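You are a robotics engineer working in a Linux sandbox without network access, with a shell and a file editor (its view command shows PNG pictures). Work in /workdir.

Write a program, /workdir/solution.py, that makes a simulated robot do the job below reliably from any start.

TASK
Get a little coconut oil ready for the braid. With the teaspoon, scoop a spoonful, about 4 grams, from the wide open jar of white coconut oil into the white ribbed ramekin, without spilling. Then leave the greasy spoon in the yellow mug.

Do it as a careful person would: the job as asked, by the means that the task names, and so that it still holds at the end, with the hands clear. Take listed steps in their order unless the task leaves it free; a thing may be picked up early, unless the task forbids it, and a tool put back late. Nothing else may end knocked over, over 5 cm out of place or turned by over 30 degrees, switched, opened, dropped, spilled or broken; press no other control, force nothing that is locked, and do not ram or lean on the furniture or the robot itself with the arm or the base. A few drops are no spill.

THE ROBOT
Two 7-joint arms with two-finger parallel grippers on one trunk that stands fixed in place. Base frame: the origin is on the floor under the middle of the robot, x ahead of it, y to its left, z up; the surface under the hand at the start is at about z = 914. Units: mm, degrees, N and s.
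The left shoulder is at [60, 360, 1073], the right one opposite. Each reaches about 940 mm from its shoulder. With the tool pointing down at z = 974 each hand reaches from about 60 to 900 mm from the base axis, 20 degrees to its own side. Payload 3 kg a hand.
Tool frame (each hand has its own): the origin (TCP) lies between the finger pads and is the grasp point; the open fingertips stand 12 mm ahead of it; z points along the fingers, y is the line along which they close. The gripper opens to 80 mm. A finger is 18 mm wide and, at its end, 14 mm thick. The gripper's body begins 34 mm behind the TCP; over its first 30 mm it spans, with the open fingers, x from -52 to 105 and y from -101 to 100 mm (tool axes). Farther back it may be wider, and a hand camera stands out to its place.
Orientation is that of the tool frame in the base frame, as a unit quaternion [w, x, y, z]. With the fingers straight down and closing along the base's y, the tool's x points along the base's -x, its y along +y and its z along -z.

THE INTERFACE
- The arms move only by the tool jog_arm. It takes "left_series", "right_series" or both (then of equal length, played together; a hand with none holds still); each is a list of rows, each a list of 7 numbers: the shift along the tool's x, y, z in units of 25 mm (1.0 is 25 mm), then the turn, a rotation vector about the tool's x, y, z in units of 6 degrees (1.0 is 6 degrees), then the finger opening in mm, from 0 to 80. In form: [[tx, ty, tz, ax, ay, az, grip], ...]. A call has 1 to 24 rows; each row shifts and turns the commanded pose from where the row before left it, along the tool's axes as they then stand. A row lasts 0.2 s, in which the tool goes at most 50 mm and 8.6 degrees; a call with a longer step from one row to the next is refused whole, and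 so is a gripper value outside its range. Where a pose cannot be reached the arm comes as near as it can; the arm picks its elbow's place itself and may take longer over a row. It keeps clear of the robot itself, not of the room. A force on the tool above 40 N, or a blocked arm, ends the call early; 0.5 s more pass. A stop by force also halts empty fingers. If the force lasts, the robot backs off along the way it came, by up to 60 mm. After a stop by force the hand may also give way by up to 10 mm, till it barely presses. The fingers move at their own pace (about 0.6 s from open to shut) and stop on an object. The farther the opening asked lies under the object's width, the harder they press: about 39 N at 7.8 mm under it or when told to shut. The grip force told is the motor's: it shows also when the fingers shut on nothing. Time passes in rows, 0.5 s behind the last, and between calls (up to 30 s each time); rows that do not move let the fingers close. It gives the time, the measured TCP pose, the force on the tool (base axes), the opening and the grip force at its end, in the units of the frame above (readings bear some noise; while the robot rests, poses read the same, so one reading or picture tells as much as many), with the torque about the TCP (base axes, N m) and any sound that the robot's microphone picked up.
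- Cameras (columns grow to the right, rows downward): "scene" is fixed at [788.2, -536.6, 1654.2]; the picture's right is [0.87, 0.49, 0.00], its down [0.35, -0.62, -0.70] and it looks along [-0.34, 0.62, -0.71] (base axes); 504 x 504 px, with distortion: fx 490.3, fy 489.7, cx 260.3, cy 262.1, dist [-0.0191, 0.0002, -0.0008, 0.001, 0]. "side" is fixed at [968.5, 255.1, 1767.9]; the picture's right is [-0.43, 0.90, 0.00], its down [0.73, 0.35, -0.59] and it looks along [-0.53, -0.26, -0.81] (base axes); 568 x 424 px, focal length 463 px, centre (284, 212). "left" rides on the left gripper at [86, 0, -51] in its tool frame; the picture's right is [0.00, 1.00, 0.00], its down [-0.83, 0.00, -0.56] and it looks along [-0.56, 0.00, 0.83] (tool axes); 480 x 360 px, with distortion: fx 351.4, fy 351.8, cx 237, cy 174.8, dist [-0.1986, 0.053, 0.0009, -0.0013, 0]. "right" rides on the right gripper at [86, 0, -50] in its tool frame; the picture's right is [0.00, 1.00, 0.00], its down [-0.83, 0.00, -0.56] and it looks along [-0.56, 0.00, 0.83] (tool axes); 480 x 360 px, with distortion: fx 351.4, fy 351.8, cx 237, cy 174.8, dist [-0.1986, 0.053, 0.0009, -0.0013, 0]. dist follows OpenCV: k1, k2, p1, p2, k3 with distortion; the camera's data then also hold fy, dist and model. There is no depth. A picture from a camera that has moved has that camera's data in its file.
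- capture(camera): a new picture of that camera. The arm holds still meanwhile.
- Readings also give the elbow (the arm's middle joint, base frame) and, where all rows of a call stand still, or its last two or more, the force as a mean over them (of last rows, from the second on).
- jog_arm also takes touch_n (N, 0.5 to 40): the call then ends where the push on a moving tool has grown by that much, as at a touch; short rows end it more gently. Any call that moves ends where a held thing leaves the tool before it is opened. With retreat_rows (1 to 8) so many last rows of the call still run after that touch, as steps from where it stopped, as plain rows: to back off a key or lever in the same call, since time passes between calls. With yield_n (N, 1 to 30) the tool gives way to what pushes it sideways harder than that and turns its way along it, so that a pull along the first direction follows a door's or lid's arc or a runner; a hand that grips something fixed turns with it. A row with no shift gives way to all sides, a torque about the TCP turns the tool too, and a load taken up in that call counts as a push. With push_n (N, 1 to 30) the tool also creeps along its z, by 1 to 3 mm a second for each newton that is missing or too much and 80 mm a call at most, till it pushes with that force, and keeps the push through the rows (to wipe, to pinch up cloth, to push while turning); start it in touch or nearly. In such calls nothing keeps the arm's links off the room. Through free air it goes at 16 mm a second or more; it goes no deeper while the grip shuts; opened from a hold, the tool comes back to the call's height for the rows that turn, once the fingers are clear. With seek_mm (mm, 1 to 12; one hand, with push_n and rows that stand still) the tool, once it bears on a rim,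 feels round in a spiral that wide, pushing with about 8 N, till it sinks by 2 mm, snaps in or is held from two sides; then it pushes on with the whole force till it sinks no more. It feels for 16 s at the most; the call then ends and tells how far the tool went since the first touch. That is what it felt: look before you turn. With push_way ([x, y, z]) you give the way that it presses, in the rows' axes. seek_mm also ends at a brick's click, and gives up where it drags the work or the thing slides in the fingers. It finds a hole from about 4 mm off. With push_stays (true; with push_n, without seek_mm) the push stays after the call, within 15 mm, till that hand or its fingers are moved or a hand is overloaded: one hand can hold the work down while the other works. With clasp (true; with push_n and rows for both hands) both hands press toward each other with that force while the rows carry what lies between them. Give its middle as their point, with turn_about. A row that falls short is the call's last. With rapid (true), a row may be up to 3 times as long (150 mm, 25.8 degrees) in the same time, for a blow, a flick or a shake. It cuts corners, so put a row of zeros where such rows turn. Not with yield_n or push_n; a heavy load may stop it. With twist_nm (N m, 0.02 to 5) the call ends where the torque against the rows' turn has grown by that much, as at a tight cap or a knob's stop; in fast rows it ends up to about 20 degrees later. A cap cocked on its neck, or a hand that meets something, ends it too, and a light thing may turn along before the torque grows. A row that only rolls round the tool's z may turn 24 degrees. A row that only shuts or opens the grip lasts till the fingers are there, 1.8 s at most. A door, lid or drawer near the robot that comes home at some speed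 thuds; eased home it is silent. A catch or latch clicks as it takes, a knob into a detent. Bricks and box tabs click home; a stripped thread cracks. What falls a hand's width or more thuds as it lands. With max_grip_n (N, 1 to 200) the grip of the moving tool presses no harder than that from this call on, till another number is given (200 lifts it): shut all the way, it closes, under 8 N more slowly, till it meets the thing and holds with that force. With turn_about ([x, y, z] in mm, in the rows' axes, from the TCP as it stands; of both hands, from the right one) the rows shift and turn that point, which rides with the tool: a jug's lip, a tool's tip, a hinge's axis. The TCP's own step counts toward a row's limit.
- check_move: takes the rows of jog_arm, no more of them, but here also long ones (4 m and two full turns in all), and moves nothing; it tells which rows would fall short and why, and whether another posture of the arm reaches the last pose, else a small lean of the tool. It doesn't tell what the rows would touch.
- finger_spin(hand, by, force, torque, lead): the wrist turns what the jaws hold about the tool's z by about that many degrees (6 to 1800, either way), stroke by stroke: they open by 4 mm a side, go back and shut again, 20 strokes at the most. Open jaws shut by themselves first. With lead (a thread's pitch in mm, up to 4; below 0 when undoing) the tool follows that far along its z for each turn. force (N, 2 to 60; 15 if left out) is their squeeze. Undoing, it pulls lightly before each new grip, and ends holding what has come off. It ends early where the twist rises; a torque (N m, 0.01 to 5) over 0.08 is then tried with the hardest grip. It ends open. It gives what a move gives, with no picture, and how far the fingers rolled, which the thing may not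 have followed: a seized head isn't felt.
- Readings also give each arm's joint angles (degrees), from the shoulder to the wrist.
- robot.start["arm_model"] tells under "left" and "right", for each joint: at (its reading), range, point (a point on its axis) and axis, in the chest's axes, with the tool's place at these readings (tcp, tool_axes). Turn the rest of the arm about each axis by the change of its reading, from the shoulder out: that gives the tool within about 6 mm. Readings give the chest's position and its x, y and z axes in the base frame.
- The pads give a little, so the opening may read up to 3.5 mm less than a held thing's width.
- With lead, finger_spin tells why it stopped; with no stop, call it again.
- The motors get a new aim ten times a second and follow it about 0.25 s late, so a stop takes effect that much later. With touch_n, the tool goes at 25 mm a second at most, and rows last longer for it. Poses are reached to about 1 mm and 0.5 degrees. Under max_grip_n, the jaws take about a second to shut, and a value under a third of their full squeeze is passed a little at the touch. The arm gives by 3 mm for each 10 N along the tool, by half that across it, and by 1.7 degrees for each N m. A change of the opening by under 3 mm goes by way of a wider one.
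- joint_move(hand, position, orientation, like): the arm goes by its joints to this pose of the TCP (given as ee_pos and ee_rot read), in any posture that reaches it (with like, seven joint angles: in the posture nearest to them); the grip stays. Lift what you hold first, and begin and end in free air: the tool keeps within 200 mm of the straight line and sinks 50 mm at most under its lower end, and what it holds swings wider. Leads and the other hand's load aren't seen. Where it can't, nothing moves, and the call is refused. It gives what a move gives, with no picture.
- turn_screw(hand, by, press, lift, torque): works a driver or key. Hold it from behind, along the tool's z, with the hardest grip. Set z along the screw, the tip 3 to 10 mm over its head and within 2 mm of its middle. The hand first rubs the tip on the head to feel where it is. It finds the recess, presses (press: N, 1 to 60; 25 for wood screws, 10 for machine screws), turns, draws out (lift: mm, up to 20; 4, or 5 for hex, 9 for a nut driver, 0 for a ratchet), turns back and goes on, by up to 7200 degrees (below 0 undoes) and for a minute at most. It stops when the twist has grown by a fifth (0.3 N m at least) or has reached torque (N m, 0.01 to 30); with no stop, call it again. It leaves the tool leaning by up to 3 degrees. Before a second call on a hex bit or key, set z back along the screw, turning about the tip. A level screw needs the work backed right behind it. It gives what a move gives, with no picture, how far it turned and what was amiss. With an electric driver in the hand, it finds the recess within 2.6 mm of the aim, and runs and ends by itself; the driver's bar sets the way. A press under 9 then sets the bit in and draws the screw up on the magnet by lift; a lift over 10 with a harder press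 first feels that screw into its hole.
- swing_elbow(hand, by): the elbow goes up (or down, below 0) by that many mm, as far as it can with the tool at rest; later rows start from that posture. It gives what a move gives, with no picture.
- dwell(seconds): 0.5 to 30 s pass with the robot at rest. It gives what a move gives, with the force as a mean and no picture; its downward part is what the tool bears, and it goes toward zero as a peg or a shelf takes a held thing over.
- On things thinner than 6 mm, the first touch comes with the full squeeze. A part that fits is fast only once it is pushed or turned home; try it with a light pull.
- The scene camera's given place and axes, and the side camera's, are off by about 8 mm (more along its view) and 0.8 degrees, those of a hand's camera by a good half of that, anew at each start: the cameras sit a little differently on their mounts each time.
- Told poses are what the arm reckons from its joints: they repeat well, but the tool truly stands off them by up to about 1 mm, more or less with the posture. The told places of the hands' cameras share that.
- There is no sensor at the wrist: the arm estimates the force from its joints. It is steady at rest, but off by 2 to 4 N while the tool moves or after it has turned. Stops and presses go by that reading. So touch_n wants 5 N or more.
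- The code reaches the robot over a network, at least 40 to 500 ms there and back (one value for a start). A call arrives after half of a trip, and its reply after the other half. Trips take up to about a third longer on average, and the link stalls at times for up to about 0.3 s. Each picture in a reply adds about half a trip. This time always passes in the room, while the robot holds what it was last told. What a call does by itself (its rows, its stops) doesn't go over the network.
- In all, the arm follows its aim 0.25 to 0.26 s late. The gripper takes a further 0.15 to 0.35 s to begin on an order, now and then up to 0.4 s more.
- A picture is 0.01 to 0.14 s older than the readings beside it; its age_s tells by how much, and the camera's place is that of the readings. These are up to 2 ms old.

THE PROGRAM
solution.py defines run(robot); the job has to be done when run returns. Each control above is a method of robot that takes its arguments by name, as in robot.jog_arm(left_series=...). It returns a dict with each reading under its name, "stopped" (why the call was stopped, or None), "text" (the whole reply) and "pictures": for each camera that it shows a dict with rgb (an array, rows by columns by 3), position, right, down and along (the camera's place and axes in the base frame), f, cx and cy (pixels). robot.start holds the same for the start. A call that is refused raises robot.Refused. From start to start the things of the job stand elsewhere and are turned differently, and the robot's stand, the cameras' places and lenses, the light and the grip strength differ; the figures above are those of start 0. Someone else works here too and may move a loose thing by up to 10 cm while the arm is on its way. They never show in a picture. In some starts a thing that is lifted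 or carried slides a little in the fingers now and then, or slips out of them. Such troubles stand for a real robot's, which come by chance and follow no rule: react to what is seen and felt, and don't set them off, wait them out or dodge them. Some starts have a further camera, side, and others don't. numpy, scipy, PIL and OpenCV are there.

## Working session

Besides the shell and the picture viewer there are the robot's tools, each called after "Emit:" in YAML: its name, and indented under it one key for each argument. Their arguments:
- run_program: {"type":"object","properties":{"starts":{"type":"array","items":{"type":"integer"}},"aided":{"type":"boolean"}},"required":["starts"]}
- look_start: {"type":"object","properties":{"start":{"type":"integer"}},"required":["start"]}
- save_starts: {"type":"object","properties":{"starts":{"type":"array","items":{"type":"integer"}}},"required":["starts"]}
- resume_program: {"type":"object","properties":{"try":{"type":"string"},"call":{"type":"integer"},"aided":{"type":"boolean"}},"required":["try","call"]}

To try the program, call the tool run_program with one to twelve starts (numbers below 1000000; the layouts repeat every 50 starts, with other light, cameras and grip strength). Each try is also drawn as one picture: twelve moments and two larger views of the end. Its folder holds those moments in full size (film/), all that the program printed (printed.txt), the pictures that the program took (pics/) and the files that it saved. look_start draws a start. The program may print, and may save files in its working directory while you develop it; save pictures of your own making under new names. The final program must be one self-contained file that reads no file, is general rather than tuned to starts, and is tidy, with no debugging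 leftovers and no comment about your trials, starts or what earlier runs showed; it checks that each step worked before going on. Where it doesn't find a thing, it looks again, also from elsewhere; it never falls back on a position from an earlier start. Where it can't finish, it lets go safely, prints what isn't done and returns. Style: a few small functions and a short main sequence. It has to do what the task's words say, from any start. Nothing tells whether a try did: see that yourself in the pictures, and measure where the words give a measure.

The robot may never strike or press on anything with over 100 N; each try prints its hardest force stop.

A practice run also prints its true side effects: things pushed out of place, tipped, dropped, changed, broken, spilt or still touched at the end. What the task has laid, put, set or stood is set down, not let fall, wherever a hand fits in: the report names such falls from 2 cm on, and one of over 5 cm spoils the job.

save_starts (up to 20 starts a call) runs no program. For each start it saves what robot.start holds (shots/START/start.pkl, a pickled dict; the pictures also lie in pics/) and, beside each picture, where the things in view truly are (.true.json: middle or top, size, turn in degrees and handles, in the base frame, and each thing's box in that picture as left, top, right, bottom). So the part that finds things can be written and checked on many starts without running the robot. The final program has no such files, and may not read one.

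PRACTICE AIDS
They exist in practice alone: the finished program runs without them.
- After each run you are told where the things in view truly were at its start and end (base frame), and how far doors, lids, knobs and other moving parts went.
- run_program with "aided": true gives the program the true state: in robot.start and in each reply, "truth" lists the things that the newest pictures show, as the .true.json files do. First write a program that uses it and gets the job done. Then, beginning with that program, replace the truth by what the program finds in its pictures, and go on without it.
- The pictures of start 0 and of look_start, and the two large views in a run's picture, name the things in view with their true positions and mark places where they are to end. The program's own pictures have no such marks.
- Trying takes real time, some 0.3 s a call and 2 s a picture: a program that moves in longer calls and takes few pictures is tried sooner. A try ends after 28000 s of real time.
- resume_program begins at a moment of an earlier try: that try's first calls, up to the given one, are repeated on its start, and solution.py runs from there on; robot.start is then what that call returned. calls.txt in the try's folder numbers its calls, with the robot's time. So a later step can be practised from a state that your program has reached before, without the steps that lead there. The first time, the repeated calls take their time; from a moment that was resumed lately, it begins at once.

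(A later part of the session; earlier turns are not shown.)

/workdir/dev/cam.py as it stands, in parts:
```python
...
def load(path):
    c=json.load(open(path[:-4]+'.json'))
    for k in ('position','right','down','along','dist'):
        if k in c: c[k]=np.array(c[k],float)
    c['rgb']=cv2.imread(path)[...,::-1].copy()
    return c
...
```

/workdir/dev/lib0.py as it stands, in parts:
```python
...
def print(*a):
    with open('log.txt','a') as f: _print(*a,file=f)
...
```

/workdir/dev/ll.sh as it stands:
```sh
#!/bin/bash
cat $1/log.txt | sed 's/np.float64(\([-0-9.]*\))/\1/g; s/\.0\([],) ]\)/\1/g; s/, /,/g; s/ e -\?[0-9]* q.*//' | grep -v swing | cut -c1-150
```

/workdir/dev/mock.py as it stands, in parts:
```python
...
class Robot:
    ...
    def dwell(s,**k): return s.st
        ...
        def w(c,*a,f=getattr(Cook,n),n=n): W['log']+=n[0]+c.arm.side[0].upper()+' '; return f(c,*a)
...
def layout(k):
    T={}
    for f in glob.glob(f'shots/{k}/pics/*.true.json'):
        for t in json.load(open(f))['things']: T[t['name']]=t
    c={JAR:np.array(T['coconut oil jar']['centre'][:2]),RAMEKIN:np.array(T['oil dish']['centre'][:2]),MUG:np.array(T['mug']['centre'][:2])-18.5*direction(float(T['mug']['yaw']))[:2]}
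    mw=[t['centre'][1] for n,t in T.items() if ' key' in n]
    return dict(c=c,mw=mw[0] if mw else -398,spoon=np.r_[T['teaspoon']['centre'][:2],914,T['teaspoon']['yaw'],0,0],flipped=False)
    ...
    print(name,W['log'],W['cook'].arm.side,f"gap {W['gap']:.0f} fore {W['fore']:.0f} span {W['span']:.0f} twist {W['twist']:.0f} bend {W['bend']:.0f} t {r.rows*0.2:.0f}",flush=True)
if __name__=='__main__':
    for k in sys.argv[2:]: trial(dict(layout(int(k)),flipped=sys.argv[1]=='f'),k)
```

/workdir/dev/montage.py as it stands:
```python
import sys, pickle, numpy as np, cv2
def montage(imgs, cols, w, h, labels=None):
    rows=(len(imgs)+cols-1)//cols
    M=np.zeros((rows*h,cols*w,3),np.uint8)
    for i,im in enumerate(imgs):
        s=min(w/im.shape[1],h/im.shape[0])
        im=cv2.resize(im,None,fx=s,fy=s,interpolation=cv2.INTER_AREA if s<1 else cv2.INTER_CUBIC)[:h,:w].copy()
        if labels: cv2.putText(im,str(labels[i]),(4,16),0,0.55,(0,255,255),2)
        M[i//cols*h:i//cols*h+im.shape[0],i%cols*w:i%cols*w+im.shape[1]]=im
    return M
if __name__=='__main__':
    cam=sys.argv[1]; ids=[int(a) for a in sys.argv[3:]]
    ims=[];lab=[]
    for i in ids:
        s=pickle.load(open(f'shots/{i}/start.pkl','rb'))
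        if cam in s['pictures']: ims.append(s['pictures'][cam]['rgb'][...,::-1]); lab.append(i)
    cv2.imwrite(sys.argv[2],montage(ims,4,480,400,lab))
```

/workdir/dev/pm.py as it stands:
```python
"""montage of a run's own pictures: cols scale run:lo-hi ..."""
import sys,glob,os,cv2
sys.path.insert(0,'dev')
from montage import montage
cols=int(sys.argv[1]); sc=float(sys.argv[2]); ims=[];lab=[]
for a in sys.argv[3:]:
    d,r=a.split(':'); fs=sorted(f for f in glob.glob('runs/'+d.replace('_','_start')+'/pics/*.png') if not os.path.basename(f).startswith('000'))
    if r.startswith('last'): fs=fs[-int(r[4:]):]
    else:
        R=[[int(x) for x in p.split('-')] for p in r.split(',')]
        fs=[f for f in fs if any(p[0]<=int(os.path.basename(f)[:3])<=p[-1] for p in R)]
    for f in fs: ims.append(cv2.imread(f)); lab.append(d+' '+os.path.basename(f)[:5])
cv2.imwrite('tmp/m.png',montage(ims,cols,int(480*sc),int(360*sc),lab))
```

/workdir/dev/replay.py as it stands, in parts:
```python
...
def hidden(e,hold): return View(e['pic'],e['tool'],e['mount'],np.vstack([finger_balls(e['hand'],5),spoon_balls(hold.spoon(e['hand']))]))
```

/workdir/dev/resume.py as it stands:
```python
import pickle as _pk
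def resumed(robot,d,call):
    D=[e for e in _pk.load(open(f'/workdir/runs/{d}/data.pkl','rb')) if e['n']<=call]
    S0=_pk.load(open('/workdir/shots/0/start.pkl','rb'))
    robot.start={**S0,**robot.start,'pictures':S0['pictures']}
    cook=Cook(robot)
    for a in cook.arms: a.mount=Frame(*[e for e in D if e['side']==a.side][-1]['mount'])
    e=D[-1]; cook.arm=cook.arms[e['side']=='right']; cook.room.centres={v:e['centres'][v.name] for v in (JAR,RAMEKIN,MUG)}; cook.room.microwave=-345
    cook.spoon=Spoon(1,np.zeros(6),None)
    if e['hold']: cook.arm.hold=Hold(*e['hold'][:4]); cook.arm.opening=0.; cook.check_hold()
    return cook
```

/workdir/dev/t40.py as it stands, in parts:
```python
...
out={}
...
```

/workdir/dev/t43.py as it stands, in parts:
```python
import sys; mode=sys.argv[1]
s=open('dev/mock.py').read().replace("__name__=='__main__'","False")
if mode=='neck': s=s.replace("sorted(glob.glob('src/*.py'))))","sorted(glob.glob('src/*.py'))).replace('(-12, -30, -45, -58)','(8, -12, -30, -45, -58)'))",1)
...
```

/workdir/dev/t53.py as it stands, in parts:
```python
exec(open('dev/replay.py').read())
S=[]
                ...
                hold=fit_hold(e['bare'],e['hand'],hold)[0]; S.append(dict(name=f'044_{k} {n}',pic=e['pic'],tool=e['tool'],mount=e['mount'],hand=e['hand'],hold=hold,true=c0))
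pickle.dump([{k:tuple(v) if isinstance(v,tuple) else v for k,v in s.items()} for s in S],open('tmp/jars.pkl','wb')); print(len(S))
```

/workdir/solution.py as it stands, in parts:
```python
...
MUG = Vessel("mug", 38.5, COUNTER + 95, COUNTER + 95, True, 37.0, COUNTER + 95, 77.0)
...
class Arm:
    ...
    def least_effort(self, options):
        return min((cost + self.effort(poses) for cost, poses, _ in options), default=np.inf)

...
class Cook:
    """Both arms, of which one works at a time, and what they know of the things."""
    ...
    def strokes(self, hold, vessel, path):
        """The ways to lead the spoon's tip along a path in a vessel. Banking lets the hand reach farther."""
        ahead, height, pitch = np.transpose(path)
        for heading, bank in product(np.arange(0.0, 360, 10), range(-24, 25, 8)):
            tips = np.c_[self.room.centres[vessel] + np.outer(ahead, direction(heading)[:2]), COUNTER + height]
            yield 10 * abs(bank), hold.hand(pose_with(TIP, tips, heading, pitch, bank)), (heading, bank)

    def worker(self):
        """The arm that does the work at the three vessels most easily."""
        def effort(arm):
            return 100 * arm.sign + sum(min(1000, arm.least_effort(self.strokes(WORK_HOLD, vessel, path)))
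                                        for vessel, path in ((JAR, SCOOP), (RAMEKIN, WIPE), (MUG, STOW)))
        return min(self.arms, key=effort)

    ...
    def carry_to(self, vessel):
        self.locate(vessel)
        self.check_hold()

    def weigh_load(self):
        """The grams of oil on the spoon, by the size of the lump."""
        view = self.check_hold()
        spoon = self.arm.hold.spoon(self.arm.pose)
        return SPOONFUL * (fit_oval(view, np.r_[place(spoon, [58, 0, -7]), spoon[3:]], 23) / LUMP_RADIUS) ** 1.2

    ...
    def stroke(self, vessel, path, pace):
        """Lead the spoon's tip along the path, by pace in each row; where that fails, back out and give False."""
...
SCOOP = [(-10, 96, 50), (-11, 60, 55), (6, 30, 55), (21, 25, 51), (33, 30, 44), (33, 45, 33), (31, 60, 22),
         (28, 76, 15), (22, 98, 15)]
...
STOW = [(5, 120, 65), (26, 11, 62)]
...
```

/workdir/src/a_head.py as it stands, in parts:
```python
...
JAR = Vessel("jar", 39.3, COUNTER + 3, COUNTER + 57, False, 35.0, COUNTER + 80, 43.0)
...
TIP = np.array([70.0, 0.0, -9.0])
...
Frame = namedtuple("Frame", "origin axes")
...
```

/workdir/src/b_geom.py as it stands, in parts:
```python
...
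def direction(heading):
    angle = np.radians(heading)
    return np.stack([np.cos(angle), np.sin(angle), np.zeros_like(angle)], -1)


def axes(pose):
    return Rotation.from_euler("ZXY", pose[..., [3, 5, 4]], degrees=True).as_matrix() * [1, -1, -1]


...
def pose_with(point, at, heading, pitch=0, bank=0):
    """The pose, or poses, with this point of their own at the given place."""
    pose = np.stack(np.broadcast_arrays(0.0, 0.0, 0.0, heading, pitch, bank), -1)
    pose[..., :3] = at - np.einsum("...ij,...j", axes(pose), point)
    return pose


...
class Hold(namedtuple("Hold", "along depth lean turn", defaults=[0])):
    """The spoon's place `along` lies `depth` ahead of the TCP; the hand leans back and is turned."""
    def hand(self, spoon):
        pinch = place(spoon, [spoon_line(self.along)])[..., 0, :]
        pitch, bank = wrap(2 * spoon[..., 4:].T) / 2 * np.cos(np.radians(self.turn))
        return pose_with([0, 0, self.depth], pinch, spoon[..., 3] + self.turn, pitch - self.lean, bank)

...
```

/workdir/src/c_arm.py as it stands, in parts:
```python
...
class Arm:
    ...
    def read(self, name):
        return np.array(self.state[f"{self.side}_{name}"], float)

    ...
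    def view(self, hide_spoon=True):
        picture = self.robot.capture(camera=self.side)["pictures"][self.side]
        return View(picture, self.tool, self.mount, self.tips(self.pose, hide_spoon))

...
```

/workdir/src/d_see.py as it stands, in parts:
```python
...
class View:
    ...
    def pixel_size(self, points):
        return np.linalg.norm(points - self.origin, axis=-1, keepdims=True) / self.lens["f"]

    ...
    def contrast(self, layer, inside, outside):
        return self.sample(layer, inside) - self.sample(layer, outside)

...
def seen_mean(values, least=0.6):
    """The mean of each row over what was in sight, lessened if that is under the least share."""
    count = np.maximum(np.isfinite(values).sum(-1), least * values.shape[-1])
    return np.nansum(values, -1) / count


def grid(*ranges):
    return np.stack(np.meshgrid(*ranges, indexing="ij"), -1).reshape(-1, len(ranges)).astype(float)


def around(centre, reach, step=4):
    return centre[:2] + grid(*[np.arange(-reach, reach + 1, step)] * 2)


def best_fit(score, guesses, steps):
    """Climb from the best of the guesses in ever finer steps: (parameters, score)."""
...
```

View /workdir/tmp/m.png

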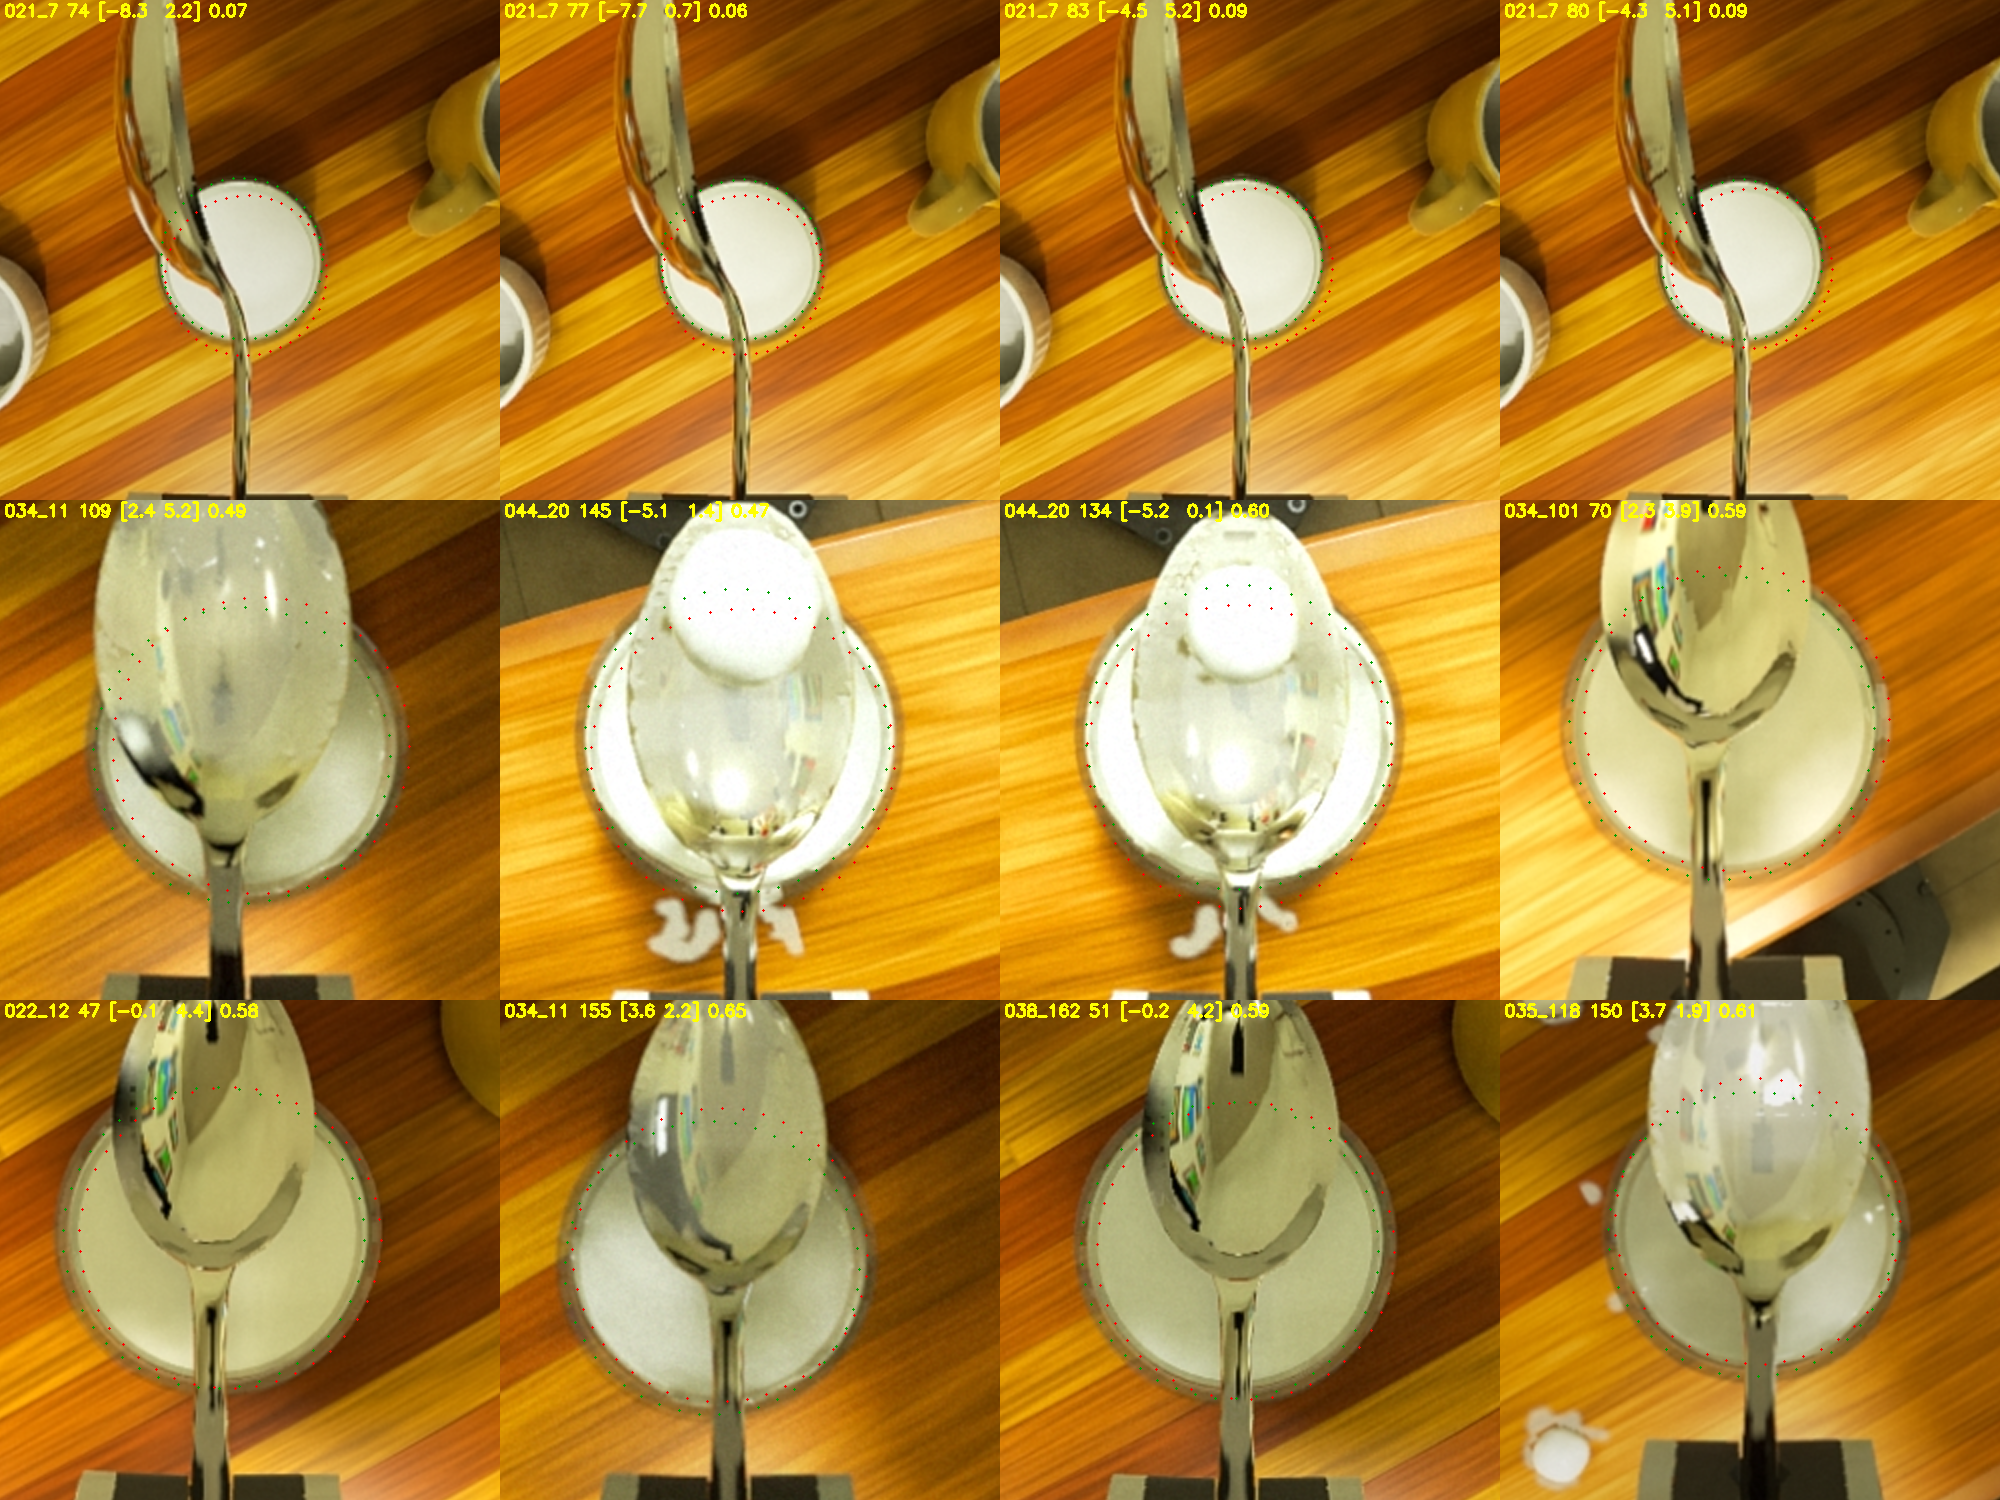

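```bash
cd /workdir && cat > dev/t55.py <<'E'
exec(open('dev/replay.py').read())
S=[e for e in pickle.load(open('tmp/jars.pkl','rb')) if not e['name'].startswith('021_7')]
for e in S:
    e['tool']=Frame(*e['tool']); e['mount']=Frame(*e['mount']); e['view']=hidden(e,Hold(*e['hold']))
outward = direction(np.arange(0, 360, 7.5))
def fit(view,vessel,c0,rises,glass=0,gr=36,pen=0):
    def edges(fits):
        rim = (fits+[0,0,vessel.level])[:, None] + vessel.ring * outward
        pixel = view.pixel_size(rim[:, :1])
        rim[np.sum((view.origin - rim) * outward, -1) > 0, 2] = vessel.foot
        widths = 2 * pixel * outward, (pixel + 2.5) * outward
        v=sum(np.tanh(view.contrast(view.blue, rim - width, rim + width)) for width in widths) / 2
        s=seen_mean(v,0.5)-pen*fits[:,2]**2
        if glass:
            top=(fits*[1,1,0]+[0,0,vessel.top])[:,None]+gr*outward
            s+=glass*seen_mean(np.tanh(view.contrast(view.blue,top-widths[0],top+widths[0])),0.5)
        return s
    g=grid(np.arange(-7.5,8,1.5),np.arange(-7.5,8,1.5),rises)+[*c0,0]
    return best_fit(edges,g,(1,1,2*(len(rises)>1)))
for name,kw in dict(base=dict(rises=[0]),free=dict(rises=range(-15,7,3)),g35=dict(rises=range(-15,7,3),glass=1,gr=35),g36=dict(rises=range(-15,7,3),glass=1,gr=36),g34=dict(rises=range(-15,7,3),glass=1,gr=34.3)).items():
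    F=[fit(e['view'],JAR,e['true']+[1.1,-0.7],**kw) for e in S]
    err=np.array([(f[0][:2]-e['true'])@axes(np.r_[e['hand'][:4],0,0])[:2,:2] for f,e in zip(F,S)])
    print(name,err.mean(0),err.std(0),np.percentile(np.linalg.norm(err,axis=1),[50,80,95,100]),np.mean([f[1] for f in F]).round(2))
    if name=='free':
        last=None
        for f,e,x in zip(F,S,err):
            k=e['name'].split()[0]
            if k!=last: print('|',k,end=' ')
            last=k; print(f"{f[0][2]:.0f}({x[0]:.0f},{x[1]:.0f})",end=' ')
        print()
E
python dev/t55.py 2>/dev/null
```

```text
base [0.8 0.5] [1.9 1.2] [1.7 3.2 4.2 6. ] 0.66
free [2.3 0.4] [1.9 1.2] [2.4 4.  6.1 8.3] 0.71
| 020_1 -1(1,1) | 020_4 6(3,-1) | 021_10 1(1,1) | 022_12 14(3,1) | 022_5 0(2,-1) | 022_7 0(1,0) | 022_8 1(3,-0) | 023_2 2(2,0) | 023_4 8(5,1) | 023_9 8(3,2) | 025_11 6(-2,1) 5(1,0) 9(-2,0) 3(2,-0) 3(2,0) 9(-2,1) | 025_12 8(3,-1) 9(4,0) | 025_13 10(6,1) 10(5,1) 10(5,1) 8(6,1) 6(5,-1) 5(5,-0) | 029_13 1(2,1) | 029_14 10(6,0) | 029_15 5(-0,2) 4(3,0) | 030_16 15(3,1) 15(3,1) 15(3,1) | 030_17 1(-3,1) 3(1,-0) 3(1,-0) 5(-2,1) | 030_18 6(4,-1) | 030_65 2(1,0) 5(0,0) | 034_100 0(2,-0) | 034_101 7(4,2) | 034_102 8(2,-2) | 034_103 9(2,-2) | 034_11 9(4,-0) 10(3,-1) 10(3,-1) -8(3,8) 6(5,3) | 034_19 -0(2,0) 4(1,0) 3(2,0) | 035_118 6(3,-0) 10(2,3) 10(5,1) 14(3,1) 10(1,2) 5(5,2) | 035_68 2(2,1) 15(3,1) 12(6,1) 15(2,1) 6(6,2) 1(4,2) | 037_102 9(5,0) | 037_11 1(-0,1) | 037_150 -0(1,0) | 037_55 15(2,-0) 15(2,0) 10(1,-1) 9(1,-1) | 038_154 12(7,0) | 038_156 1(2,1) | 038_157 8(4,-1) 4(3,0) | 038_158 1(0,-0) | 038_159 8(6,1) | 038_160 1(2,-0) | 038_162 14(3,2) | 044_20 -0(1,1) 5(2,1) 4(2,0) 4(3,1) 6(1,1) 8(0,0) | 044_22 7(1,-2) | 044_23 1(1,0) | 044_24 0(1,1) 5(2,1) 5(2,0) 5(3,0) 4(4,1) | 044_25 -1(1,1) 4(1,0) | 044_26 7(1,-1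) 8(2,-1) 9(2,-1) | 044_27 8(-0,-1) | 044_28 -1(0,-0) 4(1,-1) | 044_29 0(2,-0) 5(2,-0) 5(2,0) 
g35 [2.9 0.5] [1.6 1.1] [3.  4.1 5.8 6.8] 1.26
g36 [2.5 0.4] [2.1 1.3] [3.  4.5 6.8 7.7] 1.26
g34 [2.5 0.5] [1.7 1.2] [2.9 3.8 5.4 7.3] 1.24
```

```bash
cd /workdir && cat > dev/t56.py <<'E'
exec(open('dev/t55.py').read().split('def fit(')[0])
def fit(view,vessel,c0,wins):
    def edges(fits):
        rim = (fits+[0,0,vessel.level])[:, None] + vessel.ring * outward
        pixel = view.pixel_size(rim[:, :1])
        rim[np.sum((view.origin - rim) * outward, -1) > 0, 2] = vessel.foot
        v=sum(np.tanh(view.contrast(view.blue, rim +(a-2*pixel)*outward, rim +(b+2*pixel)*outward)) for a,b in wins) / len(wins)
        return seen_mean(v,0.5)
    return best_fit(edges,np.insert(around(c0,21,3),2,0,1),(2,2,0))
for wins in ([(0,0),(-2,2)],[(-2,-2),(0,0),(3.3,3.3)],[(-2,3.3)],[(-2,4)],[(-1.5,3.5)],[(-2.5,4)],[(0,0),(-2,3.5)],[(0,3.3),(-2,3.3)],[(-1,2),(-2,3.3)],[(-1,3)],[(0,0),(3.3,3.3),(-2,3.3)]):
    F=[fit(e['view'],JAR,e['true']+[1.1,-0.7],wins) for e in S]
    err=np.array([(f[0][:2]-e['true'])@axes(np.r_[e['hand'][:4],0,0])[:2,:2] for f,e in zip(F,S)])
    print(wins,err.mean(0),err.std(0),np.percentile(np.linalg.norm(err,axis=1),[50,80,95,100]),err.min(0),err.max(0),np.min([f[1] for f in F]).round(2))
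E
python dev/t56.py 2>/dev/null
```

```text
[(0, 0), (-2, 2)] [0.4 0.5] [2.2 1.3] [2.  3.6 5.2 6.8] [-5.7 -3.6] [4.3 5.3] 0.44
[(-2, -2), (0, 0), (3.3, 3.3)] [0.5 0.5] [1.6 1. ] [1.6 2.6 3.2 6.6] [-6.4 -2.6] [3.6 3.1] 0.23
[(-2, 3.3)] [0.5 0.4] [1.9 0.9] [1.7 2.7 3.7 6.1] [-6.1 -2.5] [5.  2.3] 0.58
[(-2, 4)] [1.  0.5] [1.8 1. ] [2.1 2.8 3.8 6.1] [-6.1 -2.6] [5.3 2.3] 0.58
[(-1.5, 3.5)] [0.9 0.5] [1.8 1. ] [1.7 2.9 4.  5.3] [-5.1 -2.1] [5.2 2.6] 0.64
[(-2.5, 4)] [0.9 0.4] [1.6 1. ] [1.8 2.7 3.7 6.6] [-6.6 -2.7] [4.1 2.5] 0.58
[(0, 0), (-2, 3.5)] [1.  0.3] [1.6 1.1] [1.7 2.5 4.1 6.8] [-5.5 -4.3] [4.3 5.3] 0.46
[(0, 3.3), (-2, 3.3)] [1.2 0.4] [1.7 0.8] [1.7 3.2 4.2 5.3] [-5.1 -2.8] [5.3 2.1] 0.55
[(-1, 2), (-2, 3.3)] [0.5 0.5] [2.  1.2] [1.9 3.1 4.1 6.1] [-6.1 -2.4] [4.1 3. ] 0.56
[(-1, 3)] [1.  0.5] [1.8 1. ] [1.7 3.3 4.1 5.1] [-3.8 -2.1] [5.1 2.9] 0.66
[(0, 0), (3.3, 3.3), (-2, 3.3)] [1.2 0.5] [1.4 0.8] [1.6 2.5 4.  5. ] [-1.6 -3.1] [5. 2.] 0.36
```

```bash
cd /workdir && dev/ll.sh runs/038_start158 | grep -A12 "> scoop" | head -20; cat > dev/r4.py <<'E'
NEW=[(-3, 96, 52), (-3, 58, 56), (8, 30, 56), (21, 25, 52), (33, 30, 45), (33, 45, 33), (31, 60, 22), (28, 76, 15), (22, 98, 15)]
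def run(robot):
    cook=resumed(robot,'038_start158',67); cook.room.microwave=-390
    cook.carry_to(JAR)
    for name,path,pace in 2*[('new',NEW,4.4),('old',SCOOP,4.4),('up4',np.add(NEW,(0,4,0)),4.4),('back3',np.add(NEW,(-3,0,0)),4.4),('fwd3',np.add(NEW,(3,0,0)),4.4),('new',NEW,4.8),('new',NEW,4.0),('new',NEW,4.4),('new',NEW,5.3)]:
        cook.stroke(JAR,path,pace); robot.dwell(seconds=4); g=cook.weigh_load(); h=cook.arm.hold
        c=cook.room.centres[JAR]; cook.carry_to(JAR); cook.room.centres[JAR]=c
        print(name,pace,round(g,1),np.round(h[:3],1),np.round(cook.arm.hold[:3],1))
E
cat src/*.py dev/resume.py dev/r4.py dev/dbg1.py > solution.py
```

```text
> scoop call 63
> locate jar call 63
    65 r 108.7 18 [536,-77,1069] [150,-29] w 6.2 F [0,1,1]
 vessel jar [501.5,-60] match 0.82 err [-0.5,0]
> check_hold call 66
 hold (-14.06,7.86,34.13) match 0.76 mid [520.5,-68.1,1059.3] [150,4.9,0.1] true [522,-69,1059] yaw 150 tilt 6
 chose right (150,0) effort 4.88
    69 r 112.2 6 [556,-91,1082] [150,16] w 6.2 F [0,-1,-2]
    70 r 116.8 20 [526,-75,1011] [150,16] w 6.2 F [0,-1,1]
    71 r 121.2 19 [554,-91,1041] [150,-19] w 6.2 F [-2,1,-2]
> check_hold call 72
 hold (-13.91,7.86,34.81) match 0.58 mid [541.1,-83.4,1027.5] [149.9,15.8,0.1] true [542,-84,1028] yaw 150 tilt 15
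 lump 10.63 ([-3,-0.2,11.6,9.7],0.72)
```

```bash
cd /workdir && sed -n 62,70p runs/038_start158/calls.txt
```

```text
62 103.4 s swing_elbow
63 104.2 s jog_arm
64 104.4 s check_move
65 108.7 s jog_arm
66 108.8 s capture
67 109.2 s capture
68 110.3 s check_move
69 112.2 s jog_arm
70 116.8 s jog_arm
```

Emit:
resume_program:
  try: "038_start158"
  call: 65
  aided: true

```text
start 158: the program ran to its end; ended at 468 s after 186 calls; force stops 0; side effects: spilled 5 ml or g; spoon is still touched; something was spilt; picture: runs/046_start158/film.png
truly, at the start (base frame, mm): teaspoon middle [565.0, 269.0, 921.0], turned -121.0 degrees; coconut oil jar middle [502.0, -60.0, 954.0], turned -118.0 degrees; oil dish middle [702.0, -106.0, 937.0], turned 112.0 degrees; mug middle [705.0, -251.0, 961.0], turned 0.0 degrees; pizza key middle [553.0, -448.0, 1092.0], slid to -0.0 (shut 0.0, open 2.0); potato key middle [574.0, -448.0, 1092.0], slid to -0.0 (shut 0.0, open 2.0); veg key middle [553.0, -448.0, 1078.0], slid to -0.0 (shut 0.0, open 2.0); popcorn key middle [595.0, -448.0, 1092.0], slid to -0.0 (shut 0.0, open 2.0); plate key middle [574.0, -448.0, 1078.0], slid to -0.0 (shut 0.0, open 2.0); melt key middle [552.0, -448.0, 1064.0], slid to -0.0 (shut 0.0, open 2.0); drink key middle [595.0, -448.0, 1078.0], slid to -0.0 (shut 0.0, open 2.0); soften key middle [574.0, -448.0, 1064.0], slid to -0.0 (shut 0.0, open 2.0); one minute key middle [552.0, -448.0, 1050.0], slid to -0.0 (shut 0.0, open 2.0); reheat key middle [595.0, -448.0, 1064.0], slid to -0.0 (shut 0.0, open 2.0); thirty second key middle [574.0, -448.0, 1050.0], slid to -0.0 (shut 0.0, open 2.0); ten second key middle [595.0, -448.0, 1050.0], slid to -0.0 (shut 0.0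, open 2.0)
truly, at the end (base frame, mm): teaspoon middle [519.0, -71.0, 1057.0], turned 150.0 degrees; coconut oil jar middle [502.0, -60.0, 954.0], turned -118.0 degrees; oil dish middle [702.0, -106.0, 937.0], turned 112.0 degrees; mug middle [705.0, -251.0, 961.0], turned 0.0 degrees; pizza key middle [553.0, -448.0, 1092.0], slid to -0.0 (shut 0.0, open 2.0); potato key middle [574.0, -448.0, 1092.0], slid to -0.0 (shut 0.0, open 2.0)
truly, parts that move: pizza key slides from 0 (shut) to 2 (open) mm: -0 at the start, -0 to -0 on the way, -0 at the end; potato key slides from 0 (shut) to 2 (open) mm: -0 at the start, -0 to -0 on the way, -0 at the end; veg key slides from 0 (shut) to 2 (open) mm: -0 at the start, -0 to -0 on the way, -0 at the end; popcorn key slides from 0 (shut) to 2 (open) mm: -0 at the start, -0 to -0 on the way, -0 at the end; plate key slides from 0 (shut) to 2 (open) mm: -0 at the start, -0 to -0 on the way, -0 at the end; melt key slides from 0 (shut) to 2 (open) mm: -0 at the start, -0 to -0 on the way, -0 at the end; drink key slides from 0 (shut) to 2 (open) mm: -0 at the start, -0 to -0 on the way, -0 at the end; soften key slides from 0 (shut) to 2 (open) mm: -0 at the start, -0 to -0 on the way, -0 at the end
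new 4.4 3.5 [-13.9   7.9  35.3] [-14.    7.9  33.7]
old 4.4 3.9 [-13.7   7.9  33.8] [-13.8   7.9  32.2]
up4 4.4 2.7 [-13.6   7.9  34.1] [-13.6   7.9  32.6]
back3 4.4 3.3 [-13.7   7.9  34.2] [-13.8   7.9  32.6]
fwd3 4.4 4.1 [-13.8   7.9  34.9] [-13.7   7.9  33.1]
new 4.8 3.4 [-13.8   7.9  35.1] [-13.5   7.9  32.9]
new 4.0 3.4 [-14.    7.9  35.1] [-13.7   7.9  33.1]
new 4.4 3.8 [-13.8   7.9  34.6] [-13.6   7.9  33.4]
new 5.3 4.4 [-13.9   7.9  34.9] [-13.6   7.9  33.3]
new 4.4 4.2 [-14.2   7.9  35.7] [-13.6   7.9  33.2]
old 4.4 4.0 [-13.7   7.9  34.4] [-13.6   7.9  32.7]
up4 4.4 2.6 [-13.    7.9  34.2] [-13.4   7.9  32.8]
back3 4.4 4.1 [-13.9   7.9  35.2] [-13.5   7.9  32.9]
fwd3 4.4 3.8 [-13.3   7.9  34.7] [-13.5   7.9  32.9]
new 4.8 3.5 [-13.9   7.9  35.1] [-13.5   7.9  33.3]
new 4.0 3.5 [-13.6   7.9  35.2] [-13.3   7.9  33.3]
new 4.4 3.6 [-13.5   7.9  35.6] [-13.4   7.9  33.6]
new 5.3 4.4 [-13.6   7.9  35.2] [-13.7   7.9  33.9]
```

```bash
cd /workdir && python dev/pm.py 6 0.68 046_158:0-400 && python - <<'E'
import sys,glob,cv2
sys.path.insert(0,'dev')
from montage import montage
fs=sorted(glob.glob('runs/046_start158/pics/*_right.png'))[-56::3]
ims=[cv2.imread(f) for f in fs]+[cv2.imread(sorted(glob.glob('runs/046_start158/film/11*'))[0])]
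cv2.imwrite('tmp/m.png',montage(ims,5,400,300,[f[-13:-10] for f in fs]+['end']))
E
```

```text
(no output)
```

View /workdir/tmp/m.png

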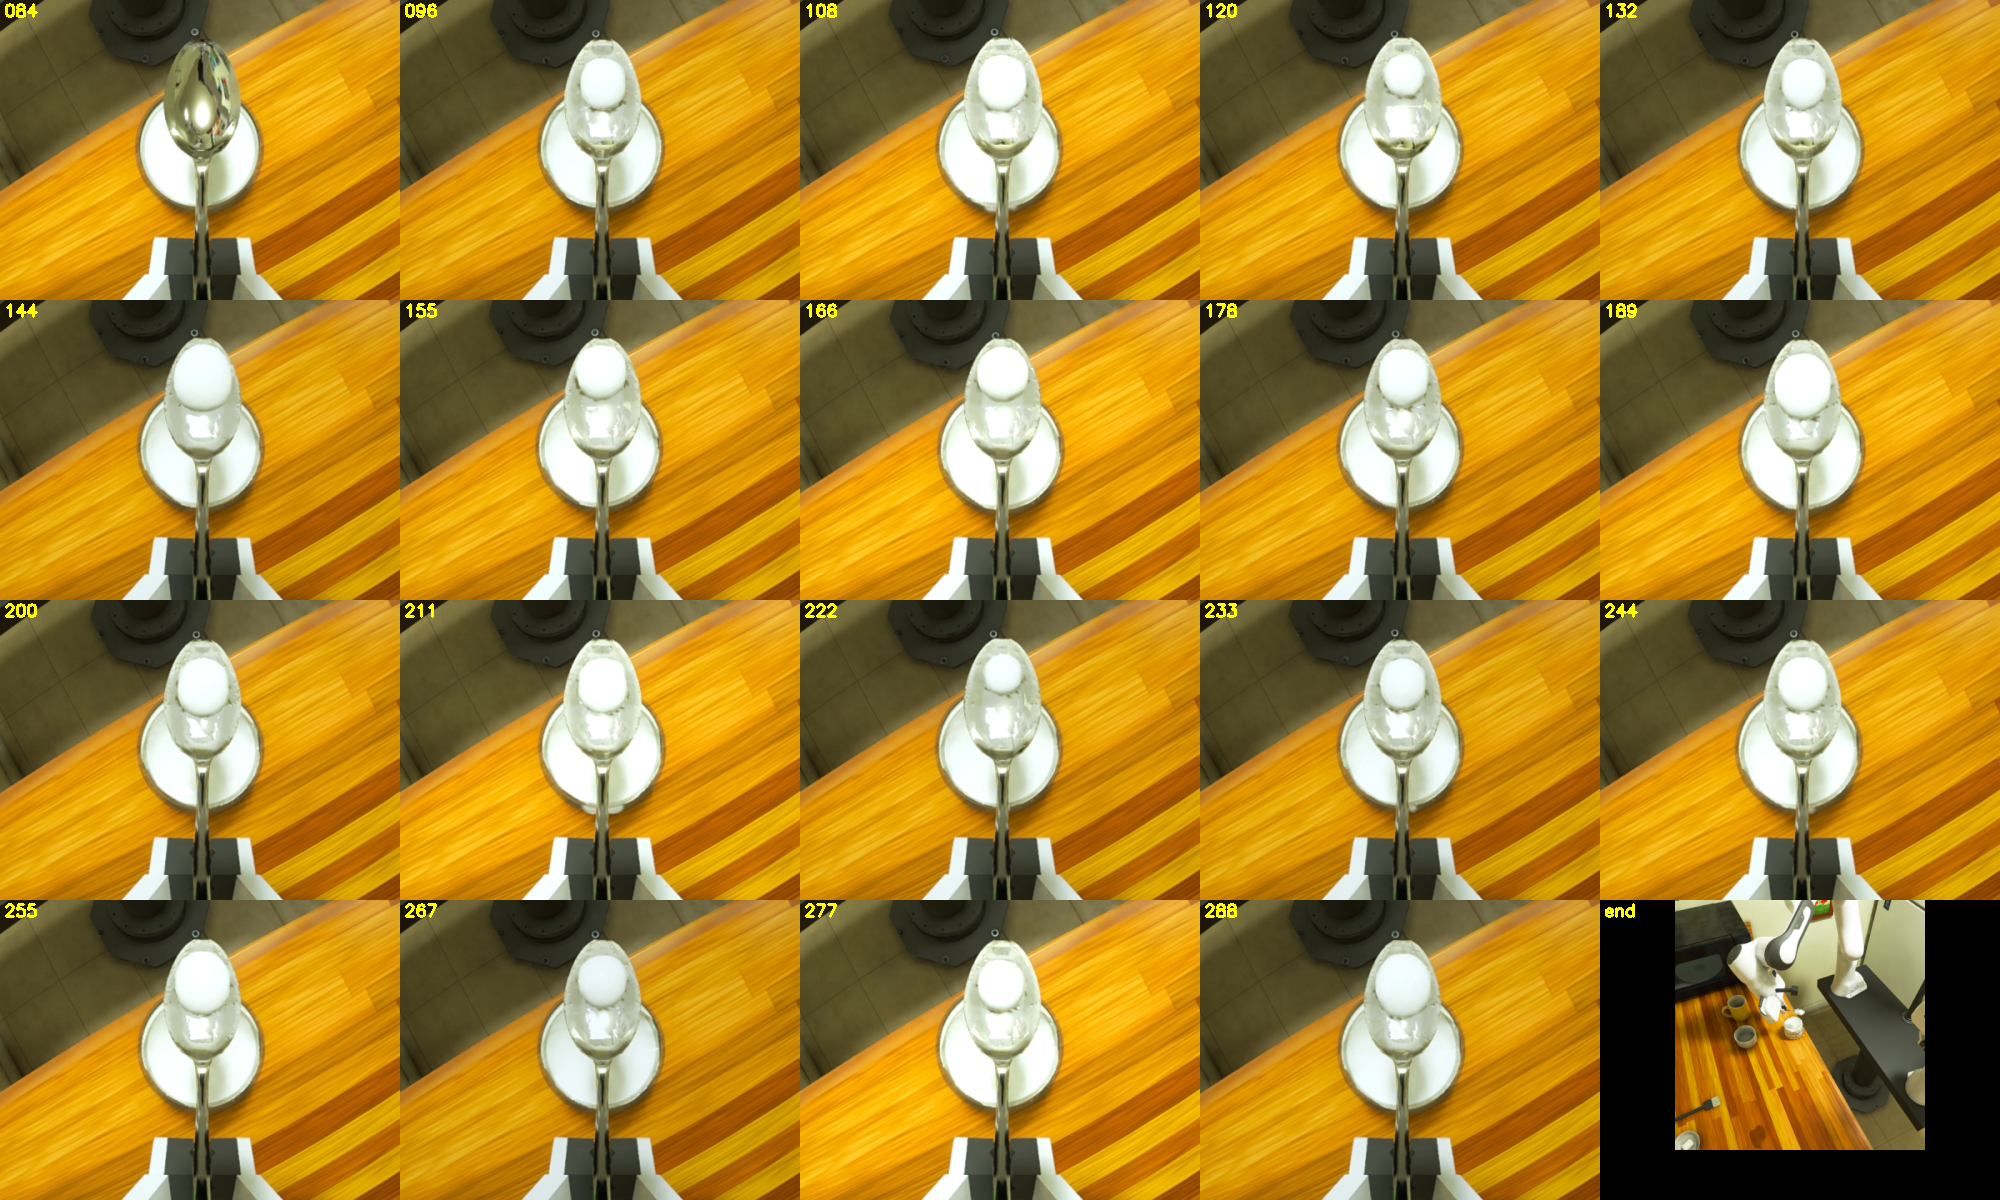

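```bash
cd /workdir && cat > dev/t57.py <<'E'
exec(open('dev/off.py').read())
ring=np.vstack([np.c_[r*direction(np.arange(0,360,3.))[:,:2],np.full(120,80)] for r in(33,35,37)])
def clear(path,along,lean=35):
    path=np.array(path,float); way=np.r_[0,np.cumsum(np.linalg.norm(np.diff(path,axis=0)[:,:2],axis=1))]; out=[]
    for s in np.arange(0,way[-1],2):
        a,h,p=[np.interp(s,way,c) for c in path.T]; sp=pose_with(TIP,np.array([a,0,h]),0.,p); hand=Hold(along,8,lean).hand(sp)
        L=(ring-hand[:3])@axes(hand); q=np.c_[np.abs(L[:,0])-9,np.abs(L[:,1])-17-0.25*np.maximum(12-L[:,2],0),L[:,2]-12]
        d=np.linalg.norm(np.maximum(q,0),axis=1)+np.minimum(q.max(1),0); out.append((d.min(),a,h))
    return np.round(min(out),1)
NEW=[(-3, 96, 52), (-3, 58, 56), (8, 30, 56), (21, 25, 52), (33, 30, 45), (33, 45, 33), (31, 60, 22), (28, 76, 15), (22, 98, 15)]
N2=[(-3, 96, 52), (-3, 58, 56), (9, 29, 56), (22, 24, 55), (33, 29, 48), (33, 45, 35), (31, 60, 24), (28, 76, 15), (22, 98, 15)]
for P in(SCOOP,NEW,N2,np.add(N2,(0,-2,0))):
    print(*[f'{a}:{clear(P,a,l)}' for a,l in((-13,35),(-9,36),(-4,38),(0,39),(4,40))])
E
python dev/t57.py
```

```text
-13:[ 4.2 33.  30.7] -9:[ 2.5 33.  30.7] -4:[ 0.1 33.  30.7] 0:[-0.8 20.7 25.1] 4:[-1. 15. 27.]
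-13:[ 5.3 33.  31. ] -9:[ 3.7 33.  31. ] -4:[ 1.4 33.  31. ] 0:[-0. 21. 25.] 4:[-0.8 32.7 47. ]
-13:[ 7.9 33.  31.6] -9:[ 6.2 33.  29.6] -4:[ 3.9 33.  31.6] 0:[ 2.4 33.  39.6] 4:[ 1.1 32.9 45.6]
-13:[ 5.9 33.  29.6] -9:[ 4.3 33.  27.6] -4:[ 2.  33.  31.6] 0:[ 0.5 33.  37.6] 4:[-0.5 32.7 45.6]
```

```bash
cd /workdir && cat > dev/r4.py <<'E'
N2=[(-3, 96, 52), (-3, 58, 56), (9, 29, 56), (22, 24, 55), (33, 29, 48), (33, 45, 35), (31, 60, 24), (28, 76, 15), (22, 98, 15)]
def run(robot):
    cook=resumed(robot,'038_start158',67); cook.room.microwave=-390
    cook.carry_to(JAR)
    for dz,pace in 3*[(0,4.4),(-2,4.4),(0,5.2),(-2,5.2),(2,5.2),(0,6)]:
        cook.stroke(JAR,np.add(N2,(0,dz,0)),pace); robot.dwell(seconds=4); g=cook.weigh_load(); h=cook.arm.hold
        print(dz,pace,round(g,1),np.round(h[:3],1))
    cook.carry_to(JAR)
E
cat src/*.py dev/resume.py dev/r4.py dev/dbg1.py > solution.py
cat > dev/t58.py <<'E'
exec(open('dev/mock.py').read().replace("__name__=='__main__'","False"))
for k in range(30):
    L=layout(k); W=dict(L); c=Cook(Robot()); c.room.centres=dict(L['c']); c.room.microwave=L['mw']+6; w=c.worker()
    print(k,w.side[0],L['c'][MUG],L['mw'],*[f"{a}/{l}:{w.least_effort(c.strokes(Hold(a,8,l),MUG,np.add(STOW,(0,max(a,0),0)))):.0f}" for a,l in((-12,35),(-12,25),(-12,15),(-6,28),(-6,20),(0,30),(0,22),(1,15),(5,18),(10,25))],flush=True)
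E
python dev/t58.py 2>/dev/null
```

```text
0 r [760. -24.] -398.0 -12/35:67 -12/25:70 -12/15:76 -6/28:48 -6/20:79 0/30:68 0/22:99 1/15:inf 5/18:inf 10/25:77
1 r [ 627. -154.] -398.0 -12/35:67 -12/25:84 -12/15:135 -6/28:48 -6/20:125 0/30:68 0/22:140 1/15:inf 5/18:inf 10/25:106
2 r [ 646. -203.] -348.0 -12/35:124 -12/25:133 -12/15:155 -6/28:112 -6/20:154 0/30:133 0/22:163 1/15:inf 5/18:inf 10/25:136
3 r [ 759. -306.] -398.0 -12/35:138 -12/25:141 -12/15:146 -6/28:121 -6/20:148 0/30:141 0/22:168 1/15:inf 5/18:inf 10/25:141
4 r [698.  63.] -348.0 -12/35:67 -12/25:70 -12/15:76 -6/28:48 -6/20:79 0/30:68 0/22:99 1/15:inf 5/18:inf 10/25:77
5 r [ 623. -150.] -398.0 -12/35:67 -12/25:75 -12/15:133 -6/28:48 -6/20:119 0/30:68 0/22:130 1/15:inf 5/18:inf 10/25:100
6 r [ 579. -366.] -448.0 -12/35:147 -12/25:142 -12/15:164 -6/28:138 -6/20:146 0/30:144 0/22:164 1/15:inf 5/18:inf 10/25:139
7 r [ 634. -274.] -348.0 -12/35:207 -12/25:198 -12/15:211 -6/28:187 -6/20:216 0/30:202 0/22:222 1/15:inf 5/18:inf 10/25:203
8 r [ 686. -251.] -448.0 -12/35:77 -12/25:104 -12/15:130 -6/28:76 -6/20:126 0/30:92 0/22:143 1/15:inf 5/18:inf 10/25:115
9 r [ 774. -124.] -398.0 -12/35:67 -12/25:79 -12/15:108 -6/28:55 -6/20:103 0/30:73 0/22:119 1/15:inf 5/18:inf 10/25:88
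10 r [ 579. -195.] -398.0 -12/35:67 -12/25:70 -12/15:92 -6/28:49 -6/20:84 0/30:69 0/22:102 1/15:inf 5/18:inf 10/25:78
11 r [ 743. -240.] -348.0 -12/35:156 -12/25:165 -12/15:174 -6/28:148 -6/20:174 0/30:164 0/22:194 1/15:inf 5/18:inf 10/25:166
12 r [ 750. -126.] -398.0 -12/35:67 -12/25:82 -12/15:113 -6/28:58 -6/20:108 0/30:77 0/22:125 1/15:inf 5/18:inf 10/25:95
13 r [ 633. -163.] -348.0 -12/35:96 -12/25:117 -12/15:139 -6/28:92 -6/20:137 0/30:109 0/22:155 1/15:inf 5/18:inf 10/25:127
14 r [ 632. -139.] -398.0 -12/35:67 -12/25:78 -12/15:126 -6/28:50 -6/20:119 0/30:68 0/22:136 1/15:inf 5/18:inf 10/25:106
15 r [ 514. -176.] -448.0 -12/35:67 -12/25:70 -12/15:76 -6/28:48 -6/20:79 0/30:68 0/22:99 1/15:inf 5/18:inf 10/25:77
16 r [ 742. -247.] -398.0 -12/35:78 -12/25:93 -12/15:120 -6/28:67 -6/20:114 0/30:85 0/22:132 1/15:inf 5/18:inf 10/25:104
17 r [ 831. -282.] -398.0 -12/35:143 -12/25:132 -12/15:144 -6/28:108 -6/20:145 0/30:128 0/22:164 1/15:inf 5/18:inf 10/25:134
18 r [ 672. -284.] -398.0 -12/35:122 -12/25:123 -12/15:138 -6/28:101 -6/20:136 0/30:120 0/22:156 1/15:inf 5/18:inf 10/25:126
19 r [ 714. -105.] -448.0 -12/35:67 -12/25:70 -12/15:76 -6/28:48 -6/20:79 0/30:68 0/22:99 1/15:inf 5/18:inf 10/25:77
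20 r [ 708. -247.] -348.0 -12/35:163 -12/25:168 -12/15:171 -6/28:149 -6/20:174 0/30:169 0/22:195 1/15:inf 5/18:inf 10/25:169
21 r [ 784. -360.] -448.0 -12/35:110 -12/25:106 -12/15:121 -6/28:86 -6/20:121 0/30:106 0/22:139 1/15:inf 5/18:inf 10/25:110
22 r [ 627. -256.] -448.0 -12/35:67 -12/25:70 -12/15:138 -6/28:48 -6/20:103 0/30:68 0/22:113 1/15:inf 5/18:inf 10/25:81
23 r [ 711. -283.] -348.0 -12/35:217 -12/25:200 -12/15:206 -6/28:180 -6/20:211 0/30:201 0/22:229 1/15:inf 5/18:inf 10/25:203
24 r [ 569. -291.] -448.0 -12/35:84 -12/25:87 -12/15:104 -6/28:66 -6/20:104 0/30:86 0/22:124 1/15:inf 5/18:inf 10/25:98
25 r [ 581. -242.] -448.0 -12/35:67 -12/25:70 -12/15:76 -6/28:48 -6/20:79 0/30:68 0/22:99 1/15:inf 5/18:inf 10/25:77
26 r [ 708. -310.] -398.0 -12/35:151 -12/25:143 -12/15:191 -6/28:123 -6/20:162 0/30:144 0/22:168 1/15:inf 5/18:inf 10/25:143
27 r [ 729. -118.] -348.0 -12/35:70 -12/25:91 -12/15:117 -6/28:65 -6/20:112 0/30:83 0/22:129 1/15:inf 5/18:inf 10/25:102
28 r [ 733. -335.] -448.0 -12/35:84 -12/25:99 -12/15:125 -6/28:74 -6/20:120 0/30:91 0/22:138 1/15:inf 5/18:inf 10/25:109
29 r [ 773. -308.] -398.0 -12/35:142 -12/25:144 -12/15:152 -6/28:123 -6/20:154 0/30:144 0/22:174 1/15:inf 5/18:inf 10/25:147
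```

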